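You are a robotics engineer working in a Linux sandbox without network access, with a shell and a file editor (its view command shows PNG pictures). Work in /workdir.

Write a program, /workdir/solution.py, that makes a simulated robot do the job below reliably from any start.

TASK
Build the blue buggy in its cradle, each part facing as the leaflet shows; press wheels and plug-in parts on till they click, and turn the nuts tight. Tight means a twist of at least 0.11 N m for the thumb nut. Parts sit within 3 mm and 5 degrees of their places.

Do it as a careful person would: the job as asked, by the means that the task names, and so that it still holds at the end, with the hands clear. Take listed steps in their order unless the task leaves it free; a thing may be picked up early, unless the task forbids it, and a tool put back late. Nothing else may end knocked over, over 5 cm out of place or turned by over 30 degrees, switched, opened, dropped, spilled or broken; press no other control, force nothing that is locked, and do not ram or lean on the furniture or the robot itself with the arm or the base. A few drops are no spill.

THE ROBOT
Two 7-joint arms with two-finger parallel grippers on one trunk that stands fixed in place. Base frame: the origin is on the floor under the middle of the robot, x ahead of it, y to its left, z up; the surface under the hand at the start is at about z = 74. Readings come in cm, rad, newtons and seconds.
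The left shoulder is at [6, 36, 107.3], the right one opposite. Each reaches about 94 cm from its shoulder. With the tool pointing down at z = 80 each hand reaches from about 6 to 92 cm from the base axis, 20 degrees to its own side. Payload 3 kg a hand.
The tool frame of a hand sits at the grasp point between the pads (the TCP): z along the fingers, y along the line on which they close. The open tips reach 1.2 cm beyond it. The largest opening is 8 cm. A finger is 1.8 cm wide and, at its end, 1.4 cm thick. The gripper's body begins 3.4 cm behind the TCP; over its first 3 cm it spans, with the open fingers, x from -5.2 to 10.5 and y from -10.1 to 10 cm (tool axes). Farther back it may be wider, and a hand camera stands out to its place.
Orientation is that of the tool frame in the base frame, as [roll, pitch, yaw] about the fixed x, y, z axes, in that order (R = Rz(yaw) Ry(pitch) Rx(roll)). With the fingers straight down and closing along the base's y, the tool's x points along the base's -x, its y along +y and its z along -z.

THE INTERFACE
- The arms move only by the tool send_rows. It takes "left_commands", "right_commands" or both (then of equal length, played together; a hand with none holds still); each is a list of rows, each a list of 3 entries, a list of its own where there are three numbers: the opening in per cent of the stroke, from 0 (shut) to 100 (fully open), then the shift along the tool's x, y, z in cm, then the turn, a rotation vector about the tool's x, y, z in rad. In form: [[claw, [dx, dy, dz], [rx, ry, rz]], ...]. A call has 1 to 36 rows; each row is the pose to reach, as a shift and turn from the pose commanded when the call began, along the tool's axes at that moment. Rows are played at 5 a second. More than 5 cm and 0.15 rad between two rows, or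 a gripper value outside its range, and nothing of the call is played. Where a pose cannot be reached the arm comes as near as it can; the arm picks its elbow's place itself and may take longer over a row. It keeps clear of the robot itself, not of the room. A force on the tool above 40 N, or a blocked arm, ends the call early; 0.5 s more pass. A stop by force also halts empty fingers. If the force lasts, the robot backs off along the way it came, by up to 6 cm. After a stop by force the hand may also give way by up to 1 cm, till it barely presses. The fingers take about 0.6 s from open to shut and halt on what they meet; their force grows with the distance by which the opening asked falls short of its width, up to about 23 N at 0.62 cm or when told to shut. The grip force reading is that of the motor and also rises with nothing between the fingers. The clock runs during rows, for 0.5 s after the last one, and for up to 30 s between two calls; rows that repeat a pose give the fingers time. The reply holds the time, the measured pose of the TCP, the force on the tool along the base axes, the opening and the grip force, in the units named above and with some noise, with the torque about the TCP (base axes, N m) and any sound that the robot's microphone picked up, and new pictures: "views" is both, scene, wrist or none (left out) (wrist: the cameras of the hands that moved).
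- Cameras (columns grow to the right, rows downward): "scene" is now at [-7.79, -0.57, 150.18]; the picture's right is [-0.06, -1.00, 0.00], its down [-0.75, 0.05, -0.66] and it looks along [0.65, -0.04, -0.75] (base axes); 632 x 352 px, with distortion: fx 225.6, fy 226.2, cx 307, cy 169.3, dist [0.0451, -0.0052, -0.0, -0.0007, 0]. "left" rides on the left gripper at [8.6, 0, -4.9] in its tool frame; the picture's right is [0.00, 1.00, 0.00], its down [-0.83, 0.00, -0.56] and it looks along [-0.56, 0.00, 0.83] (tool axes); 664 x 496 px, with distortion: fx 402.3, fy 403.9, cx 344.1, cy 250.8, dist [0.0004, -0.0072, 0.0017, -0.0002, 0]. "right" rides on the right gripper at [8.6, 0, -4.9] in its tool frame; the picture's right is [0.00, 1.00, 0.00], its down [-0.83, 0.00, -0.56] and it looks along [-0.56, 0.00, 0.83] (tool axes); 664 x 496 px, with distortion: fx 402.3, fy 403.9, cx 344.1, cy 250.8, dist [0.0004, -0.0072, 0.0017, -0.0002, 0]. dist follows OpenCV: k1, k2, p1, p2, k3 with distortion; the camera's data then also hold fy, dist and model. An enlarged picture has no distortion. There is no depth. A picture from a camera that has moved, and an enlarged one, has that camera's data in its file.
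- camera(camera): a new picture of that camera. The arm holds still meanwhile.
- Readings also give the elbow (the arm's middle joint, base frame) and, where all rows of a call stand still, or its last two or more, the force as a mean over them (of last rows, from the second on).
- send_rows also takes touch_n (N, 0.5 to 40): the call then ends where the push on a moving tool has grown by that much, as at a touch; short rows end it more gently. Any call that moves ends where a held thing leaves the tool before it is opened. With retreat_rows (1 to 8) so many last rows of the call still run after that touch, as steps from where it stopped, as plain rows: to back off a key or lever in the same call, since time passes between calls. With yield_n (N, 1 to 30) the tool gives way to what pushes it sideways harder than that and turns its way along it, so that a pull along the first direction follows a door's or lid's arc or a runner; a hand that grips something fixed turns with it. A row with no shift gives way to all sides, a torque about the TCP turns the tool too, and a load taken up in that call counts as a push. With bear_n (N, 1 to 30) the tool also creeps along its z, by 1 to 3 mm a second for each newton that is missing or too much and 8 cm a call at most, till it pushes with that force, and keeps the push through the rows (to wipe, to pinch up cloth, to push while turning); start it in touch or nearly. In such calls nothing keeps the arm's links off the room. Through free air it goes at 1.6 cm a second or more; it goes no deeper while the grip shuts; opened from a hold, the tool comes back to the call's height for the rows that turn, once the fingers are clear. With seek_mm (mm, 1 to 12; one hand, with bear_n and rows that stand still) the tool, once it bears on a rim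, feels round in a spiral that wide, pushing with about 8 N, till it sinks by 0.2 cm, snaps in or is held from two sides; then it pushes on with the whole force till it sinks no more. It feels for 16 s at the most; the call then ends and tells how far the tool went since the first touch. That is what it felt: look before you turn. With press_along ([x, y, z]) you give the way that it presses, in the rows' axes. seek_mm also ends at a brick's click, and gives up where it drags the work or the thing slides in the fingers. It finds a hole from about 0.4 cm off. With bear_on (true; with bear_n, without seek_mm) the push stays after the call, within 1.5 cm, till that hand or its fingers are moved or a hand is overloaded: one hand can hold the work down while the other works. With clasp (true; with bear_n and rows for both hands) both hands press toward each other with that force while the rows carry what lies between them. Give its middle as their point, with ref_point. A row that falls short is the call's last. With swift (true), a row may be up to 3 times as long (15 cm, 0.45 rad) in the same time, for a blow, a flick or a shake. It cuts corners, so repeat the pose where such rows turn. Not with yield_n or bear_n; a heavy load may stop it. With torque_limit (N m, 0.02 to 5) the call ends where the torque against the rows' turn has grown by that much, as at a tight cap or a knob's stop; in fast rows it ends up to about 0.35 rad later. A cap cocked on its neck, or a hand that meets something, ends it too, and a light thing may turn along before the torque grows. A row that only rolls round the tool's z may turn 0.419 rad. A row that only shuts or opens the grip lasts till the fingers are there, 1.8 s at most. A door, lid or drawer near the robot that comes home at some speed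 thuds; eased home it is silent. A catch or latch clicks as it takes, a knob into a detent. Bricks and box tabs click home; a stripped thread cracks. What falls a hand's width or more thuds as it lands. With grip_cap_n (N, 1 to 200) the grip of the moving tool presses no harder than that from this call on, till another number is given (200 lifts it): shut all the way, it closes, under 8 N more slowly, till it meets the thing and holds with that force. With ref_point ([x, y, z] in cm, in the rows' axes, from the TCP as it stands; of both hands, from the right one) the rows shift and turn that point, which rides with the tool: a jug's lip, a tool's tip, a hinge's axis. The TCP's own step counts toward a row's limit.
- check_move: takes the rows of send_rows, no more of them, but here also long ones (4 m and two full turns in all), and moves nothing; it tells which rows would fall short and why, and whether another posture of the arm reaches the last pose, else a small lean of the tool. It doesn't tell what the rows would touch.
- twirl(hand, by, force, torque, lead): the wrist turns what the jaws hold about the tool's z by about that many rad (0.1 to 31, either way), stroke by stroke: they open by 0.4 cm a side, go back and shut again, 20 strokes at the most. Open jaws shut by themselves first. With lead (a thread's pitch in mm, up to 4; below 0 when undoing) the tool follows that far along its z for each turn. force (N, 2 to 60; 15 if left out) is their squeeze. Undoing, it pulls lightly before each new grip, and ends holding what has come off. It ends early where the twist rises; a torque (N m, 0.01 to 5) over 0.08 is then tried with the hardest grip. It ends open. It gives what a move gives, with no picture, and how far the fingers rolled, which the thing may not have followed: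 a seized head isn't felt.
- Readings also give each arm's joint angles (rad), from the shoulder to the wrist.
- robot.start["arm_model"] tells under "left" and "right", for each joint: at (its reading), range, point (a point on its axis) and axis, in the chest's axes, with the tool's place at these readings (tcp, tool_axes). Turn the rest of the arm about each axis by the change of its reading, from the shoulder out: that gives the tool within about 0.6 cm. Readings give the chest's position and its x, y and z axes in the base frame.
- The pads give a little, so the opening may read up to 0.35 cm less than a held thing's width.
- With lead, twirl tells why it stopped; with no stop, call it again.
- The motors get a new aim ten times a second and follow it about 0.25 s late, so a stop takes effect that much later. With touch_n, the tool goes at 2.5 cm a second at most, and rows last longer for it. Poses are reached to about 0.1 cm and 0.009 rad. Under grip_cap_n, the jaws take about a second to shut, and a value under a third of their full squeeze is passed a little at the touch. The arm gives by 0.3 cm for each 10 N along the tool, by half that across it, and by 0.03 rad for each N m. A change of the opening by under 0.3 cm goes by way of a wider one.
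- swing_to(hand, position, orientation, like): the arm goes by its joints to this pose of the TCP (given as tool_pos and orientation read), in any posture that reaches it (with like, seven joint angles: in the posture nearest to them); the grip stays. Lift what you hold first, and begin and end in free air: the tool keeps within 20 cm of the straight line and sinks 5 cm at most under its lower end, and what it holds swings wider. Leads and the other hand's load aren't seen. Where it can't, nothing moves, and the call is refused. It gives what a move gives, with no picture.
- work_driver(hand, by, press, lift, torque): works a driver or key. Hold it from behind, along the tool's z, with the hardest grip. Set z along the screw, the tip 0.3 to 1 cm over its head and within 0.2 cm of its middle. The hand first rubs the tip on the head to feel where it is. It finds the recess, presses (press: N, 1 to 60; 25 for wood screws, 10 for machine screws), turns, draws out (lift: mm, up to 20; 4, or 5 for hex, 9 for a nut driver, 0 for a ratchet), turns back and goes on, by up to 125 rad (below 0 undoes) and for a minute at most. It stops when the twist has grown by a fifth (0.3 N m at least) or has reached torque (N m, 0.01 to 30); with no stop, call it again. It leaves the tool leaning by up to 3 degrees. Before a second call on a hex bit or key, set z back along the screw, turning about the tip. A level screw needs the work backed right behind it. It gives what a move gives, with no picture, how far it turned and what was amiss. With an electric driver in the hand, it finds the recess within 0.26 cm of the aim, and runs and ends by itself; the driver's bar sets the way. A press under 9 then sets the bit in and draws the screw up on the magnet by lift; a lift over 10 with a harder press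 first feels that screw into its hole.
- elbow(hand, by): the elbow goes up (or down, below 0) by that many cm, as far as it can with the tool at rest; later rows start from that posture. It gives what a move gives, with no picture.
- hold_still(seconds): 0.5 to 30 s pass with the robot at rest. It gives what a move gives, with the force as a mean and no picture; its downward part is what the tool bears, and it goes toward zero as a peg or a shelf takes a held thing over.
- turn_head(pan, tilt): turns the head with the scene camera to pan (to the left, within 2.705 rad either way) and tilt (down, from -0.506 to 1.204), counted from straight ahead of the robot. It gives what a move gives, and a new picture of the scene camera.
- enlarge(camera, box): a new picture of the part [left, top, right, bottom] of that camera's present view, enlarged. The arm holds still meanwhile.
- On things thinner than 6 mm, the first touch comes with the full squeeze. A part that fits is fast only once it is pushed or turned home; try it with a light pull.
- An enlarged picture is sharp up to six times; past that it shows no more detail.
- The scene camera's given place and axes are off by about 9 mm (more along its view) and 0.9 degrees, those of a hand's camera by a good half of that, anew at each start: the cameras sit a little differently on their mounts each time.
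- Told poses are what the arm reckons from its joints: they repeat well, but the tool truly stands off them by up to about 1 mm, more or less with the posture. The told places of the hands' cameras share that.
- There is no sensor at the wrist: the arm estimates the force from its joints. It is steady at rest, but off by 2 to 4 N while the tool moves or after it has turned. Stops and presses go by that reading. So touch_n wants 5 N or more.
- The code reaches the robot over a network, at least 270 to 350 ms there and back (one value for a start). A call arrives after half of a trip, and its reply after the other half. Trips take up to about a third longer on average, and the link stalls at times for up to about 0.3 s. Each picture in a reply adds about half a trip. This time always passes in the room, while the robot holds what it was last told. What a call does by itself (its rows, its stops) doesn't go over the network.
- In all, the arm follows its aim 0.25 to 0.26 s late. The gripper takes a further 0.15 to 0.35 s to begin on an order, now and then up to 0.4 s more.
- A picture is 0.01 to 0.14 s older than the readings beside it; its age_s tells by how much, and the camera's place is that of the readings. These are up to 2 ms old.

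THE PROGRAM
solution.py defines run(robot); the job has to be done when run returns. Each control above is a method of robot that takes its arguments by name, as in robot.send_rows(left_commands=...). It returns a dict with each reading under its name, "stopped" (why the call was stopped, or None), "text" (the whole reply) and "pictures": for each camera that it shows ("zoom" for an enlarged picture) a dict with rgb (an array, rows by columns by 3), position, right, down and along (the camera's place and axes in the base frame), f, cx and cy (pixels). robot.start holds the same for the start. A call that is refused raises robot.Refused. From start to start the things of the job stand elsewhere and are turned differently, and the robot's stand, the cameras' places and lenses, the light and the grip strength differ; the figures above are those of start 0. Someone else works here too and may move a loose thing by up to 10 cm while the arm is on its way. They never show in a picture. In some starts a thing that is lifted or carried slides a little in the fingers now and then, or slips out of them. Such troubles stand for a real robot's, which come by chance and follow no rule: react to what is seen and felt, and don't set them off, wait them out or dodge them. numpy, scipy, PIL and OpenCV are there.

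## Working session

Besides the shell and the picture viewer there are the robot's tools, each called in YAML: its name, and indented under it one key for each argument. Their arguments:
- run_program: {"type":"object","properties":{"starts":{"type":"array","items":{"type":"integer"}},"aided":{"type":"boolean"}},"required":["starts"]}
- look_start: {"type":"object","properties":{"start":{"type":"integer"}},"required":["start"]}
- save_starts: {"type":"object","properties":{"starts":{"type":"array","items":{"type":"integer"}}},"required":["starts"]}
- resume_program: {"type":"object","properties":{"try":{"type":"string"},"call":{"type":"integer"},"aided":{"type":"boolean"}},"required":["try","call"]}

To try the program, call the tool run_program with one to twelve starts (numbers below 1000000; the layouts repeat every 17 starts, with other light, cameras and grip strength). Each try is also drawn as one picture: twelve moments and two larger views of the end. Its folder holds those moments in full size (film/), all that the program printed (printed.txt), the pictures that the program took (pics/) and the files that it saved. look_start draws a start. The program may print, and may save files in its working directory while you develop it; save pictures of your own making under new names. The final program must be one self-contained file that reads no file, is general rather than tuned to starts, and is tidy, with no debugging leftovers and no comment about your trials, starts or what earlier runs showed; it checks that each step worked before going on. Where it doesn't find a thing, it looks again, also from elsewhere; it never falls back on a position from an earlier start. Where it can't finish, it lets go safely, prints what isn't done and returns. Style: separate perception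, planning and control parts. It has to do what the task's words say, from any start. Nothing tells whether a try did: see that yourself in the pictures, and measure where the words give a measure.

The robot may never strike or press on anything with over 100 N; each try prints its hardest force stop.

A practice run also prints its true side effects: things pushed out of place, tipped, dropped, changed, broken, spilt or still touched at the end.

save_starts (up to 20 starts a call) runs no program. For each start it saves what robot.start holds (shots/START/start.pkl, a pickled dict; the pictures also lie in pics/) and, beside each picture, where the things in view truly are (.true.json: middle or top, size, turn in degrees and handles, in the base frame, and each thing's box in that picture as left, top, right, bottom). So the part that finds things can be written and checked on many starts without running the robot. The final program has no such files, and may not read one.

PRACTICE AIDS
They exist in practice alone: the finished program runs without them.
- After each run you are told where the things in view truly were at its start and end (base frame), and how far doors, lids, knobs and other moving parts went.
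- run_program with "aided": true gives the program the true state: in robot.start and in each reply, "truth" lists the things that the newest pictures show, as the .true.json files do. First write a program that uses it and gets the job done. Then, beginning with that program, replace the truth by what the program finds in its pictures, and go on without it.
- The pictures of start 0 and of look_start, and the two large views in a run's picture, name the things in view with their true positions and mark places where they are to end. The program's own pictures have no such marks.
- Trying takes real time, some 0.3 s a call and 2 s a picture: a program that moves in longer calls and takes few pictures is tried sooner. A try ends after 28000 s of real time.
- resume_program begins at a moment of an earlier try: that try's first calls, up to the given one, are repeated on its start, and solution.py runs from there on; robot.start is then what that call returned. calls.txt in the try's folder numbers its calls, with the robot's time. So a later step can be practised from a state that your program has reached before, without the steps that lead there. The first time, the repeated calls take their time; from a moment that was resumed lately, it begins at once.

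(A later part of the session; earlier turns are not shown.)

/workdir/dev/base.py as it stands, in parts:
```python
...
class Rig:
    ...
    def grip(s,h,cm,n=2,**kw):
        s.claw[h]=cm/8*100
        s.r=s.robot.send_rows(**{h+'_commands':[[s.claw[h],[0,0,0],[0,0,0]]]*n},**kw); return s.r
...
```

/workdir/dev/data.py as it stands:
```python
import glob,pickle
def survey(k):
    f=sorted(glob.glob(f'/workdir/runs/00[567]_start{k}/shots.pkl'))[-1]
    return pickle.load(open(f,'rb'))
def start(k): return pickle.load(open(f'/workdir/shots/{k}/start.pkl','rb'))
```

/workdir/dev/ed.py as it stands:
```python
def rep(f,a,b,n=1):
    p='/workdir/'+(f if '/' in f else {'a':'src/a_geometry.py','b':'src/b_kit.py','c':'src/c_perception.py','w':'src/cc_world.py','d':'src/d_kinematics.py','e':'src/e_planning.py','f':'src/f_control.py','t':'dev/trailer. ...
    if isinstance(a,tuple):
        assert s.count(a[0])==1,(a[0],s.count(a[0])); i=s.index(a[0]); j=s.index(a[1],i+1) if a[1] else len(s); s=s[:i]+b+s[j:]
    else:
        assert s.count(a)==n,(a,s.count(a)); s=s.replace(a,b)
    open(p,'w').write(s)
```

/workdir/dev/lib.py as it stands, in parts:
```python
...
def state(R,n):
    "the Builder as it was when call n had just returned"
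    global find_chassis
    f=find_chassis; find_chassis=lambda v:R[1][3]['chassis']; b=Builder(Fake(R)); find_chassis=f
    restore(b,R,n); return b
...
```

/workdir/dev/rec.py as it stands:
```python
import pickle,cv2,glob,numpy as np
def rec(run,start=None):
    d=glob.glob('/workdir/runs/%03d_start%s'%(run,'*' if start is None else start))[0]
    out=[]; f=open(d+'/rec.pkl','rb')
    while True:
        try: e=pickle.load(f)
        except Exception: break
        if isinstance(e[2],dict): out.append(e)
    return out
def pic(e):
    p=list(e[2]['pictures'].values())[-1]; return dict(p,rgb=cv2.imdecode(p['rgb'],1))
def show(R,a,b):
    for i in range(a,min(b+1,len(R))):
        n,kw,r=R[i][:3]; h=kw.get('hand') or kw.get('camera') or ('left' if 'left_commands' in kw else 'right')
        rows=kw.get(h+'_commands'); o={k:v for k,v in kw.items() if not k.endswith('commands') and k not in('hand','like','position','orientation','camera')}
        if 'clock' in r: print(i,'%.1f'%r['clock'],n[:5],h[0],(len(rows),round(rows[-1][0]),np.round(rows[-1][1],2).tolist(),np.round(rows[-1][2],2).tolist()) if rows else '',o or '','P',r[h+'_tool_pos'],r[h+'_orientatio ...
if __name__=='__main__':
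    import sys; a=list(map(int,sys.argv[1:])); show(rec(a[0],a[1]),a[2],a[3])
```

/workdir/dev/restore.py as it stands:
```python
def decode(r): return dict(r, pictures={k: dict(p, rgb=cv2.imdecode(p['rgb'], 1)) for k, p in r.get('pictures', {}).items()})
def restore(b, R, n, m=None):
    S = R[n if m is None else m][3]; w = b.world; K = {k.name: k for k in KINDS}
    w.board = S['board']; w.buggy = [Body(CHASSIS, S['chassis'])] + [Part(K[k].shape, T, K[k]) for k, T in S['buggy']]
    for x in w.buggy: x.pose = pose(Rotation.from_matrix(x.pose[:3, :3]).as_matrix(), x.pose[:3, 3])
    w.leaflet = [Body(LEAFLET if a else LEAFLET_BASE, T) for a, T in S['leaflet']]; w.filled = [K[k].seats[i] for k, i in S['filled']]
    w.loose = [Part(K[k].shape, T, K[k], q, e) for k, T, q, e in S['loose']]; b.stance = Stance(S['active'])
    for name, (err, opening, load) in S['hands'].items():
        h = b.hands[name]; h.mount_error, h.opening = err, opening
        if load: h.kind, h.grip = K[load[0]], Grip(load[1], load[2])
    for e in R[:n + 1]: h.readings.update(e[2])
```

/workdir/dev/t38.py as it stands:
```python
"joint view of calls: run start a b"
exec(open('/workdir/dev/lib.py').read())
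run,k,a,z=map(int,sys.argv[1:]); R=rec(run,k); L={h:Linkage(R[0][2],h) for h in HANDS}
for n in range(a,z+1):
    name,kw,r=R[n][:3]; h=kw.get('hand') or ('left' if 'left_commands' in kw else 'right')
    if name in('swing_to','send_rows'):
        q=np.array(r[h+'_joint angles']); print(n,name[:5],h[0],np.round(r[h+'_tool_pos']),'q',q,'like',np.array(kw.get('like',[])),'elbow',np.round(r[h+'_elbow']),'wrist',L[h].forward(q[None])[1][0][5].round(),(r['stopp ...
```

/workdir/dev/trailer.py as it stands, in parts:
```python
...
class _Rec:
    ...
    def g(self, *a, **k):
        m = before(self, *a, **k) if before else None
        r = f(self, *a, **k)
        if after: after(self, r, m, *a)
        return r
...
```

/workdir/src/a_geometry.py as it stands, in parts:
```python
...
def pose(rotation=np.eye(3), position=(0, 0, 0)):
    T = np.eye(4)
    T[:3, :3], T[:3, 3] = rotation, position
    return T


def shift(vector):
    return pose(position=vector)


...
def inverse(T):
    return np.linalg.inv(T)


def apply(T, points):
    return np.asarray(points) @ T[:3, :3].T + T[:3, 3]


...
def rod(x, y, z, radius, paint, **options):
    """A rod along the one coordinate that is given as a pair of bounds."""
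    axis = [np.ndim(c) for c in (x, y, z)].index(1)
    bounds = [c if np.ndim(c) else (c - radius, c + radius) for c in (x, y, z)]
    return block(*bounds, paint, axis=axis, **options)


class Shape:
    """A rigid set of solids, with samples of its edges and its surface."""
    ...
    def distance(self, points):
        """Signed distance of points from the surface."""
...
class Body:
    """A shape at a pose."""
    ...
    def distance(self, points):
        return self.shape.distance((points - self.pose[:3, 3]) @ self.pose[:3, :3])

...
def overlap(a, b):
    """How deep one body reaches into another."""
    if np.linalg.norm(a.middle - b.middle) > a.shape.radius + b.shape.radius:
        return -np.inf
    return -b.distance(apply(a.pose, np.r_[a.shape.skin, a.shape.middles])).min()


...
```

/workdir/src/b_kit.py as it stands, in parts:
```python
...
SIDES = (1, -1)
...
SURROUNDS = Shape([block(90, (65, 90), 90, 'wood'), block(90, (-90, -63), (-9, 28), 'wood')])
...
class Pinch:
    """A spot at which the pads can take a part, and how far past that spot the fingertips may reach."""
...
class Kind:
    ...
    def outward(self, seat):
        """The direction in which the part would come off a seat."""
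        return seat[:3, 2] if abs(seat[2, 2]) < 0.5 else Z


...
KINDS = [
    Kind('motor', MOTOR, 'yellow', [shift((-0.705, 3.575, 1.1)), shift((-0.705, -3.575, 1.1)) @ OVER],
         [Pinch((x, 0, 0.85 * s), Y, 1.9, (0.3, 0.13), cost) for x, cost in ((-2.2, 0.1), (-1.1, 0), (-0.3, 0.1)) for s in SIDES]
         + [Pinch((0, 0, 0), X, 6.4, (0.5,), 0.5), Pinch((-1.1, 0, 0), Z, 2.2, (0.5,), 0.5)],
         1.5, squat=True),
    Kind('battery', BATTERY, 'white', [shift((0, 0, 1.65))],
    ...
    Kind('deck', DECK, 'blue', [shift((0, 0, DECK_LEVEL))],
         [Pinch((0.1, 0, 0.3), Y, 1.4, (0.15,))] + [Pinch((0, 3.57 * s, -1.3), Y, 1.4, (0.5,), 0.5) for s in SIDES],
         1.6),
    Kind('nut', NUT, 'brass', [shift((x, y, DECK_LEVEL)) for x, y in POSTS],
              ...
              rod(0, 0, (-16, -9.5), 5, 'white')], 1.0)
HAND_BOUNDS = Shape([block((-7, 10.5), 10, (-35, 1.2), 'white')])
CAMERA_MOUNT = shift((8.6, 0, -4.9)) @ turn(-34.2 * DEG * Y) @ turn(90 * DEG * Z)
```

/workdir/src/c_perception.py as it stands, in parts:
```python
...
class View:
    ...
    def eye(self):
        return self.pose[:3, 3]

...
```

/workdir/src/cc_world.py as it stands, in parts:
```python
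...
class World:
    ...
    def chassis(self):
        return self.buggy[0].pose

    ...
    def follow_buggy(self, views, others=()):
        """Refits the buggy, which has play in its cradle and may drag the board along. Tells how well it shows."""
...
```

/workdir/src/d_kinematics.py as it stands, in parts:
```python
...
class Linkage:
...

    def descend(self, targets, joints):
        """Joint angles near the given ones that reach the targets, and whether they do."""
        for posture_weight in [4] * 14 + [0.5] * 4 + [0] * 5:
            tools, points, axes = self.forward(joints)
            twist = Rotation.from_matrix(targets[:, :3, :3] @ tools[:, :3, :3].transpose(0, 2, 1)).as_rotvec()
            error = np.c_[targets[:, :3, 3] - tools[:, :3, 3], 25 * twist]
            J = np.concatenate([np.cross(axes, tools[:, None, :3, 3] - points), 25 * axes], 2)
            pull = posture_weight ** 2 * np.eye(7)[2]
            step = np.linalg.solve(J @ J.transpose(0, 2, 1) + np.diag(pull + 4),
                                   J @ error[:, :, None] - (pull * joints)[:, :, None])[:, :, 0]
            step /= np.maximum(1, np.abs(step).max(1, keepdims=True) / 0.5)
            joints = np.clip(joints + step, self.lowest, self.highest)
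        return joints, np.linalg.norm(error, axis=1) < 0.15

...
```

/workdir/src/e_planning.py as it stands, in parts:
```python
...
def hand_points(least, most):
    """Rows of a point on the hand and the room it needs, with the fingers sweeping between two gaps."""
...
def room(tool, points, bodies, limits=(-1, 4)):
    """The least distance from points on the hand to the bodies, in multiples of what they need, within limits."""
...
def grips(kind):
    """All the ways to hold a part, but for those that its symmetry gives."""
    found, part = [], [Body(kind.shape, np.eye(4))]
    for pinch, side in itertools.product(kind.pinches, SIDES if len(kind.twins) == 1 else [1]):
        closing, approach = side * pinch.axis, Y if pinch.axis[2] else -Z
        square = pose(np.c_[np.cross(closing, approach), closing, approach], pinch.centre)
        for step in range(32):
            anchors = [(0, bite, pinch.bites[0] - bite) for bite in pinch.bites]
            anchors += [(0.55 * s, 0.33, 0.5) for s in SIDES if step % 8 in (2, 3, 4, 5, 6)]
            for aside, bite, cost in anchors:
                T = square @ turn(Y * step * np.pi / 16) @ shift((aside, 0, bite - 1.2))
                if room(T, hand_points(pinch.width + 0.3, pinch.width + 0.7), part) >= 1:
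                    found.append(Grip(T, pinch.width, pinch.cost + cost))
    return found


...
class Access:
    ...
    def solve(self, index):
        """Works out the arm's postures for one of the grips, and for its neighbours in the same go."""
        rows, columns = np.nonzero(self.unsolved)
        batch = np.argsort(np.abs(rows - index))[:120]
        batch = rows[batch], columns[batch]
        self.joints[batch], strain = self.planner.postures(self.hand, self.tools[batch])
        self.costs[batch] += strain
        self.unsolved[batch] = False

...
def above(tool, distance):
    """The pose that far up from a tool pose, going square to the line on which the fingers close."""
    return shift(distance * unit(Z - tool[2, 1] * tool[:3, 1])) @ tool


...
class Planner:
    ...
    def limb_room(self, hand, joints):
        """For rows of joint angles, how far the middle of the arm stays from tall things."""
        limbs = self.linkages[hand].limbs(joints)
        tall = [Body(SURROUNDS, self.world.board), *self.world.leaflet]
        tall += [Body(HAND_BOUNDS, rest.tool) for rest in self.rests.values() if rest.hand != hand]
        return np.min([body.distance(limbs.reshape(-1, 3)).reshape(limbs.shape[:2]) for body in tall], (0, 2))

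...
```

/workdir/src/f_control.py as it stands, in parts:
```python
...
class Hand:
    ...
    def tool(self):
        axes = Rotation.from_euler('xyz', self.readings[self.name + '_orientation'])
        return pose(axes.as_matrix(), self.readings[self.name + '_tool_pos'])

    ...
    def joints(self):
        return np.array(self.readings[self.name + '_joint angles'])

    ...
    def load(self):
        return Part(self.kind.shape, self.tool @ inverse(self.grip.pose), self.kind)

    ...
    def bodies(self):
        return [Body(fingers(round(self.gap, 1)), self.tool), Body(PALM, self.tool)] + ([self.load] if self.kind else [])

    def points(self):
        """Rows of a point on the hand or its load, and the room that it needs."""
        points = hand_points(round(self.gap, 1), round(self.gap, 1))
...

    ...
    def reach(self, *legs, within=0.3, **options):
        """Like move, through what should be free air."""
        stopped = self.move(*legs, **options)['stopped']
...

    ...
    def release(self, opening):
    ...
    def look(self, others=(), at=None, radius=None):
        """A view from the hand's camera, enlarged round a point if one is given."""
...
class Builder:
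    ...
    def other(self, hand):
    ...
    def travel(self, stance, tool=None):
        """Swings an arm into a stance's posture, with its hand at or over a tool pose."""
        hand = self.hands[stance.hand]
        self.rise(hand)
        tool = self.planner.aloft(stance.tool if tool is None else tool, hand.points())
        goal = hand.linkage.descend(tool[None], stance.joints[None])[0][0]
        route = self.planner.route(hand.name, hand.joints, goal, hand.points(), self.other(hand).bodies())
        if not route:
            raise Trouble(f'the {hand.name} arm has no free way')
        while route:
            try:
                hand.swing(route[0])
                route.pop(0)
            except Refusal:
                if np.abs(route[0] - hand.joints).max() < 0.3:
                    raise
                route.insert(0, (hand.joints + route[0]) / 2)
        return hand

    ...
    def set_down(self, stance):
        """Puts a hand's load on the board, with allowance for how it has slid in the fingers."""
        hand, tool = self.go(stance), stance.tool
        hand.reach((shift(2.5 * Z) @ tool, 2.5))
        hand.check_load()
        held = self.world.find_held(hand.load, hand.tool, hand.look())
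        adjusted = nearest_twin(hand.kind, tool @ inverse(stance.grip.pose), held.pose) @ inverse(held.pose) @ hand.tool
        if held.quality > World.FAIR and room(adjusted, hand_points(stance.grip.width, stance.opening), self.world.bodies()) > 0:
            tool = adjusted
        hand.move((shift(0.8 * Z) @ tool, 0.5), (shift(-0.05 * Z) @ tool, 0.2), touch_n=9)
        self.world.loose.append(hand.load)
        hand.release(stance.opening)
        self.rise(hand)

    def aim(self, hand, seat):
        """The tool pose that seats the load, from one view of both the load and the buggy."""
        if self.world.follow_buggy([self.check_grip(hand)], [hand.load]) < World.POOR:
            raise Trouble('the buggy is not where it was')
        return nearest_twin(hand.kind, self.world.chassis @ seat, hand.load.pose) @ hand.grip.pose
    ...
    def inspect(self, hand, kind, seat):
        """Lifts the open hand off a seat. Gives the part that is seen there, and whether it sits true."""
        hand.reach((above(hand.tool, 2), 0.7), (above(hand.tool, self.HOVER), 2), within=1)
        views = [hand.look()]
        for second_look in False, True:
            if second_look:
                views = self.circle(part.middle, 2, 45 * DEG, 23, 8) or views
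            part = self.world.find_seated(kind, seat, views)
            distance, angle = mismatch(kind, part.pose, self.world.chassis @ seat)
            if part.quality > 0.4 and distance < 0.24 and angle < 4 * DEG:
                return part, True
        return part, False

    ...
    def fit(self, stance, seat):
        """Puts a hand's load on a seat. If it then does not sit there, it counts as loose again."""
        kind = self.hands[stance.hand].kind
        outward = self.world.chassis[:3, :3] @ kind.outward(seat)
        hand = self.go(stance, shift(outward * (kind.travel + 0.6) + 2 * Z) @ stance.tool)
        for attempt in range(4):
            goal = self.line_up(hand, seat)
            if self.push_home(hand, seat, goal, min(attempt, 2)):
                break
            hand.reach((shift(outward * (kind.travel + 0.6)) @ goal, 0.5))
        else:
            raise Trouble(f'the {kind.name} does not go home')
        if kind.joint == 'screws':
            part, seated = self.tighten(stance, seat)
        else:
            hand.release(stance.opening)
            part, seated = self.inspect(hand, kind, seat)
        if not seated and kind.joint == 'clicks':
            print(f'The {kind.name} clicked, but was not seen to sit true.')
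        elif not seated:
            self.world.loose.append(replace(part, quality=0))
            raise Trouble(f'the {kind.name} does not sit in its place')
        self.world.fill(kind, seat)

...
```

```bash
cd /workdir && python - <<'EOF'
exec(open('/workdir/dev/ed.py').read())
rep('a',"    return -b.distance(apply(a.pose, np.r_[a.shape.skin, a.shape.middles])).min()","    return max(-b.distance(a.skin).min(), np.max(a.shape.halves.min(1) - b.distance(apply(a.pose, a.shape.middles))))")
EOF
python dev/t38.py 20 18 264 270; python dev/rec.py 20 18 266 269;  awk '$1>=336 && $1<=352' runs/020_start25/log.txt | cut -c1-130; python - <<'EOF'
exec(open('/workdir/dev/lib.py').read())
R=rec(20,25); b=state(R,349); g=b.hands['right']; t=b.hands['left']; print(inverse(g.load.pose)@t.tool)
for run,st,n in (20,25,392),(19,20,262),(19,32,410),(20,18,493):
    R=rec(run,st); b=state(R,n); print([(h.gap,h.grip.pose[:3,2:].T) for h in b.hands.values() if h.kind])
EOF
```

```text
264 swing l [ 45.  21. 107.] q [ 0.31 -0.41  0.03  2.51  0.08  1.01 -0.78] like [ 0.31 -0.41  0.04  2.51  0.08  1.01 -0.77] elbow [  1.  37. 140.] wrist [ 36.  25. 127.] 
265 swing l [ 31.  47. 118.] q [-0.42 -0.93  0.    2.56  0.    1.51 -0.41] like [-0.41 -0.93 -0.    2.56  0.    1.51 -0.41] elbow [-13.  28. 133.] wrist [ 23.  43. 139.] 
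266 swing r [26. -6. 88.] q [ 1.28  0.01  0.12  2.94 -1.92  1.16 -0.07] like [ 1.41  0.01 -0.    2.94 -1.91  1.16 -0.07] elbow [  7. -28. 139.] wrist [ 10. -12. 103.] 
267 send_ r [ 25. -13.  81.] q [ 1.37  0.23  0.05  2.98 -1.95  1.22  0.07] like [] elbow [  9. -21. 136.] wrist [  9. -16.  97.] 
269 send_ r [ 25. -13.  77.] q [ 1.37  0.47  0.06  2.88 -1.99  1.28  0.2 ] like [] elbow [ 10. -15. 132.] wrist [  9. -15.  93.] 
270 send_ r [ 25. -13.  84.] q [ 1.5   0.09 -0.09  3.04 -1.93  1.17 -0.01] like [] elbow [  8. -25. 138.] wrist [  9. -16. 100.] 
266 541.2 swing r   P [25.64, -6.44, 87.77] [-2.788, -1.206, -0.122] F [2.8, 3.2, 1.4] T -0.02 g 2.89 0.0 
267 543.4 send_ r (4, 100, [-6.12, 6.91, -0.38], [-0.05, -0.05, -0.11])  P [24.58, -12.98, 81.29] [-3.138, -1.18, 0.198] F [1.4, 1.6, -0.4] T 0.14 g 7.97 0.0 
269 547.1 send_ r (8, 100, [-4.58, -0.0, 1.88], [0.0, 0.0, -0.0]) {'touch_n': 8} P [24.57, -12.94, 76.69] [-3.14, -1.182, 0.208] F [-0.3, -0.1, 2.1] T 0.08 g 7.97 0.1 
336 680s examine sensor [61.4 -41.1 74.7] [-161 -90 -100] q1.09 2 moved 0.05 0.01
336 680s PLAN sensor [61.4 -41.1 74.7] [-161 -90 -100] q1.09 | r lean11 w4.4 c0.4 | l lean45 w1.5 c1.7 [-5.7 0. ] HANDOVER 2s
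339 686s confirm True sensor [61.4 -41.2 74.7] [-167 -90 -93] q1.09 [-0.05 -0.02 0.03] [0.1 0. -0.2] q [1.1 1.1]
341 692s gap 4.33 33.1
345 700s held [0.05 -0.01 0.03] [-0. 0.4 0. ] q [1. 1.04]
349 712s TROUBLE the fingers closed to 0.8 cm on the sensor
[[-0.    1.    0.01  0.08]
 [ 0.71 -0.    0.7  -0.25]
 [ 0.7   0.01 -0.71  3.05]
 [ 0.    0.    0.    1.  ]]
[(1.44, array([[ 0. ,  0. , -1. ],
       [-0.3,  0. ,  2.5]]))]
[(1.41, array([[ 0.  ,  0.56, -0.83],
       [-0.31, -0.01,  3.  ]]))]
[(1.45, array([[ 0.02, -0.81, -0.59],
       [-0.3 ,  0.32,  2.82]]))]
[(1.45, array([[ 0.  ,  0.2 , -0.98],
       [-0.3 , -0.1 ,  2.49]]))]
```

```bash
cd /workdir && python - <<'EOF'
exec(open('/workdir/dev/ed.py').read())
rep('b',"HAND_BOUNDS =","TRUNK = Shape([rod(0, 0, (0, 160), 10.5, 'white')])\nHAND_BOUNDS =")
rep('b',"""         [Pinch((0.1, 0, 0.3), Y, 1.4, (0.15,))] + [Pinch((0, 3.57 * s, -1.3), Y, 1.4, (0.5,), 0.5) for s in SIDES],
""","""         [Pinch((x, 0, 0.3), Y, 1.4, (0.15,), 0.3 * x) for x in (0.1, 1.1, 2.1)] + [Pinch((1, 0, 0.3), X, 3.8, (0.15,), 0.6)]
         + [Pinch((0, 3.57 * s, -1.3), Y, 1.4, (0.5,), 0.5) for s in SIDES],
""")
rep('e',"tall = [Body(SURROUNDS, self.world.board), *self.world.leaflet]","tall = [Body(TRUNK, np.eye(4)), Body(SURROUNDS, self.world.board), *self.world.leaflet]")
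rep('e','''        square = pose(np.c_[np.cross(closing, approach), closing, approach], pinch.centre)
''','''        square = pose(np.c_[np.cross(closing, approach), closing, approach], pinch.centre)
        pads = [np.array(list(itertools.product(np.linspace(-0.75, 0.75, 11), [s * pinch.width / 2], np.linspace(-0.9, 1.05, 14))))
                for s in SIDES]
''')
rep('e','''                if room(T, hand_points(pinch.width + 0.3, pinch.width + 0.7), part) >= 1:
''','''                if (room(T, hand_points(pinch.width + 0.3, pinch.width + 0.7), part) >= 1
                        and all(np.sum(kind.shape.distance(apply(T, pad)) < 0.08) > 1 for pad in pads)):
''')
rep('e','''        self.costs[batch] += strain
''','''        lifted = self.planner.linkages[self.hand].descend(shift(6 * Z) @ self.tools[batch], self.joints[batch], quick=True)[1]
        self.costs[batch] += np.where(lifted, strain, np.inf)
''')
rep('d','''    def descend(self, targets, joints):
        """Joint angles near the given ones that reach the targets, and whether they do."""
        for posture_weight in [4] * 14 + [0.5] * 4 + [0] * 5:''','''    def descend(self, targets, joints, quick=False):
        """Joint angles near the given ones that reach the targets, and whether they do."""
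        for posture_weight in ([] if quick else [4] * 14 + [0.5] * 4) + [0] * 6:''')
rep('f','''        goal = hand.linkage.descend(tool[None], stance.joints[None])[0][0]
        route = self.planner.route(hand.name, hand.joints, goal, hand.points(), self.other(hand).bodies())
''','''        (goal,), (reached,) = hand.linkage.descend(tool[None], stance.joints[None], quick=True)
        route = reached and self.planner.route(hand.name, hand.joints, goal, hand.points(), self.other(hand).bodies())
''')
rep('f','''        hand.reach((above(hand.tool, 2), 0.7), (above(hand.tool, self.HOVER), 2), within=1)
''','''        free = shift(self.world.chassis[:3, :3] @ kind.outward(seat) * [1.5, 1.5, 0]) @ hand.tool
        hand.reach((free, 0.5), (above(free, 2), 0.7), (above(free, self.HOVER), 2), within=1)
''')
rep('f','''            hand.reach((shift(outward * (kind.travel + 0.6)) @ goal, 0.5))
''','''            hand.reach((shift(outward * (kind.travel + 0.6)) @ goal, 0.5), within=1)
''')
rep('f','''        hand.release(stance.opening)
        for attempt in range(3):
''','''        hand.release(stance.opening)
        self.world.follow_buggy([hand.look()], [part])
        astray = ((self.world.chassis @ seat)[:3, 3] - part.pose[:3, 3]) * [1, 1, 0]
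        if np.linalg.norm(astray) > 0.2:
            part.pose = shift(astray) @ part.pose
        for attempt in range(3):
''')
EOF
cat dev/t22.py; python - <<'EOF'
exec(open('/workdir/dev/lib.py').read())
import collections
for k in KINDS: print(k.name,dict(collections.Counter(g.width for g in grips(k))))
EOF
```

```text
exec(open('/workdir/dev/lib.py').read())
def desc(s):
    T=s.tool; return '%s lean %2.0f w%.1f+%.1f c%.1f+%.1f'%(s.hand[0],np.arccos(np.clip(-T[2,2],-1,1))/DEG,s.grip.width,s.opening-s.grip.width,s.cost,s.grip.cost)
for k in map(int,sys.argv[2:]):
    c,err,b,l,P=pickle.load(open(f'/workdir/dev/stock{k}.pkl','rb'))
    w=World(c); w.leaflet=[Body(LEAFLET,l),Body(LEAFLET_BASE,l@inverse(LEAFLET_LEAN))]; w.loose=[Part(K[n].shape,T,K[n]) for n,T in P]
    pl=Planner(start_data(k),w); active=None; t0=time.time()
    for kind in KINDS:
        seats=list(kind.seats)
        for it in range(8):
            parts=[p for p in w.loose if p.kind is kind]
            if not parts or not seats: break
            t=time.time(); m=pl.next_move(parts,seats,active)
            if not m.part: print(k,kind.name,'NO PLAN',[(p.middle,rpy(p.pose)) for p in parts],'%.1fs'%(time.time()-t)); break
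            if m.cost>float(sys.argv[1]) or m.seat is None or m.give: print(k,m.part.kind.name,(m.part.middle-c[:3,3]).round(),'|',desc(m.take),'|',desc(m.leave),'SPOT' if m.seat is None else m.seat[:2,3],'HANDOVER %.1f'%m.give.cost if m.give else '','%.1fs'%(time.time()-t))
            active=m.leave.hand
            if m.seat is None: m.part.pose=Relief(w.fixtures(),c[:3,3]).settle(m.part.shape,levelled(m.part.shape,m.leave.tool@inverse(m.leave.grip.pose))[None])[0]
            else: w.loose.remove(m.part); seats=[s for s in seats if s is not m.seat]; w.buggy.append(Body(kind.shape,c@m.seat))
        for s in seats: w.buggy.append(Body(kind.shape,c@s))
        w.loose=[p for p in w.loose if p.kind is not kind]
    print(k,'%.0fs'%(time.time()-t0),flush=True)
motor {1.9: 444, 6.4: 144, 2.2: 118}
battery {2.4: 370, 3.3: 104}
spacer {1.2: 104}
deck {1.4: 50, 3.8: 2}
nut {2: 136}
wheel {5.8: 104}
computer {4.2: 208, 6.6: 144}
driver {1.6: 40, 3.4: 144, 4.4: 144, 1.16: 2}
sensor {4.4: 208, 1.5: 58}
strip {1.16: 268, 5.6: 72}
```

```bash
cd /workdir && wc -l src/*.py && ls dev && cat dev/opts.py && cat dev/build.sh
```

```text
dev/build.sh [final] builds solution.py (dev adds dev/trailer.py: log.txt + rec.pkl per run; touch /workdir/STOP aborts runs). dev/t22.py THRESH layouts = planner-only test.
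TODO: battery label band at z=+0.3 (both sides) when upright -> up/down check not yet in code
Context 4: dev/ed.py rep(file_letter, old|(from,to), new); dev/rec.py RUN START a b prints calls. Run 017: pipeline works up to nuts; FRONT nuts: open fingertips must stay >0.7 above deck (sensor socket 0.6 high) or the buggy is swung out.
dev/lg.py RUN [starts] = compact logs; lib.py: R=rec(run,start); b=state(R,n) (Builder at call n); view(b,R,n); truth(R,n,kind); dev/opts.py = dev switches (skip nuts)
   260 src/a_geometry.py
   184 src/b_kit.py
   465 src/c_perception.py
   195 src/cc_world.py
    76 src/d_kinematics.py
   369 src/e_planning.py
   523 src/f_control.py
  2072 total
__pycache__
base.py
build.sh
calib.pkl
corr0.pkl
corr0b.pkl
data.py
ed.py
exp9.py
flt.py
held.pkl
leaflet.png
lg.py
lib.py
m1.png
m2.png
measure.py
mont.py
old
opts.py
poses0.pkl
rec.py
replay.py
restore.py
rig2.py
show.py
stock0.pkl
stock1.pkl
stock10.pkl
stock11.pkl
stock12.pkl
stock13.pkl
stock14.pkl
stock15.pkl
stock16.pkl
stock2.pkl
stock3.pkl
stock4.pkl
stock5.pkl
stock6.pkl
stock7.pkl
stock8.pkl
stock9.pkl
stock_all.sh
t1.py
t10.py
t11.py
t12.py
t13.py
t14.py
t15.py
t16.py
t17.py
t18.py
t19.py
t2.py
t20.py
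t21.py
t22.py
t23.py
t24.py
t25.py
t26.py
t27.py
t28.py
t29.py
t3.py
t30.py
t31.py
t32.py
t33.py
t34.py
t35.py
t36.py
t37.py
t38.py
t39.py
t4.py
t5.py
t6.py
t7.py
t8.py
t9.py
trailer.py
v.png
v2.png
def _skip(*names):
    f = Builder.install
    Builder.install = lambda s, k: None if k.name in names else f(s, k)
def _quick(s, stance, seat):
    hand = s.hands[stance.hand]; part = hand.load; hand.release(stance.opening); s.rise(hand); return part, True
if _START not in (): Builder.tighten = _quick
if _START == 49:
    _aim = Builder.aim
    Builder.aim = lambda s, h, seat: shift((0, 0, 0) if len(s.planner.tried) % 2 else (0.25, 0, 0) if h.kind.name == 'wheel' else (0.18, 0.18, 0)) @ _aim(s, h, seat)
cd /workdir; export LC_ALL=C
if [ "$1" = final ]; then cat src/*.py > solution.py; else cat src/*.py dev/trailer.py > solution.py; fi
python -m py_compile solution.py && wc -l solution.py; rm -rf __pycache__ STOP
```

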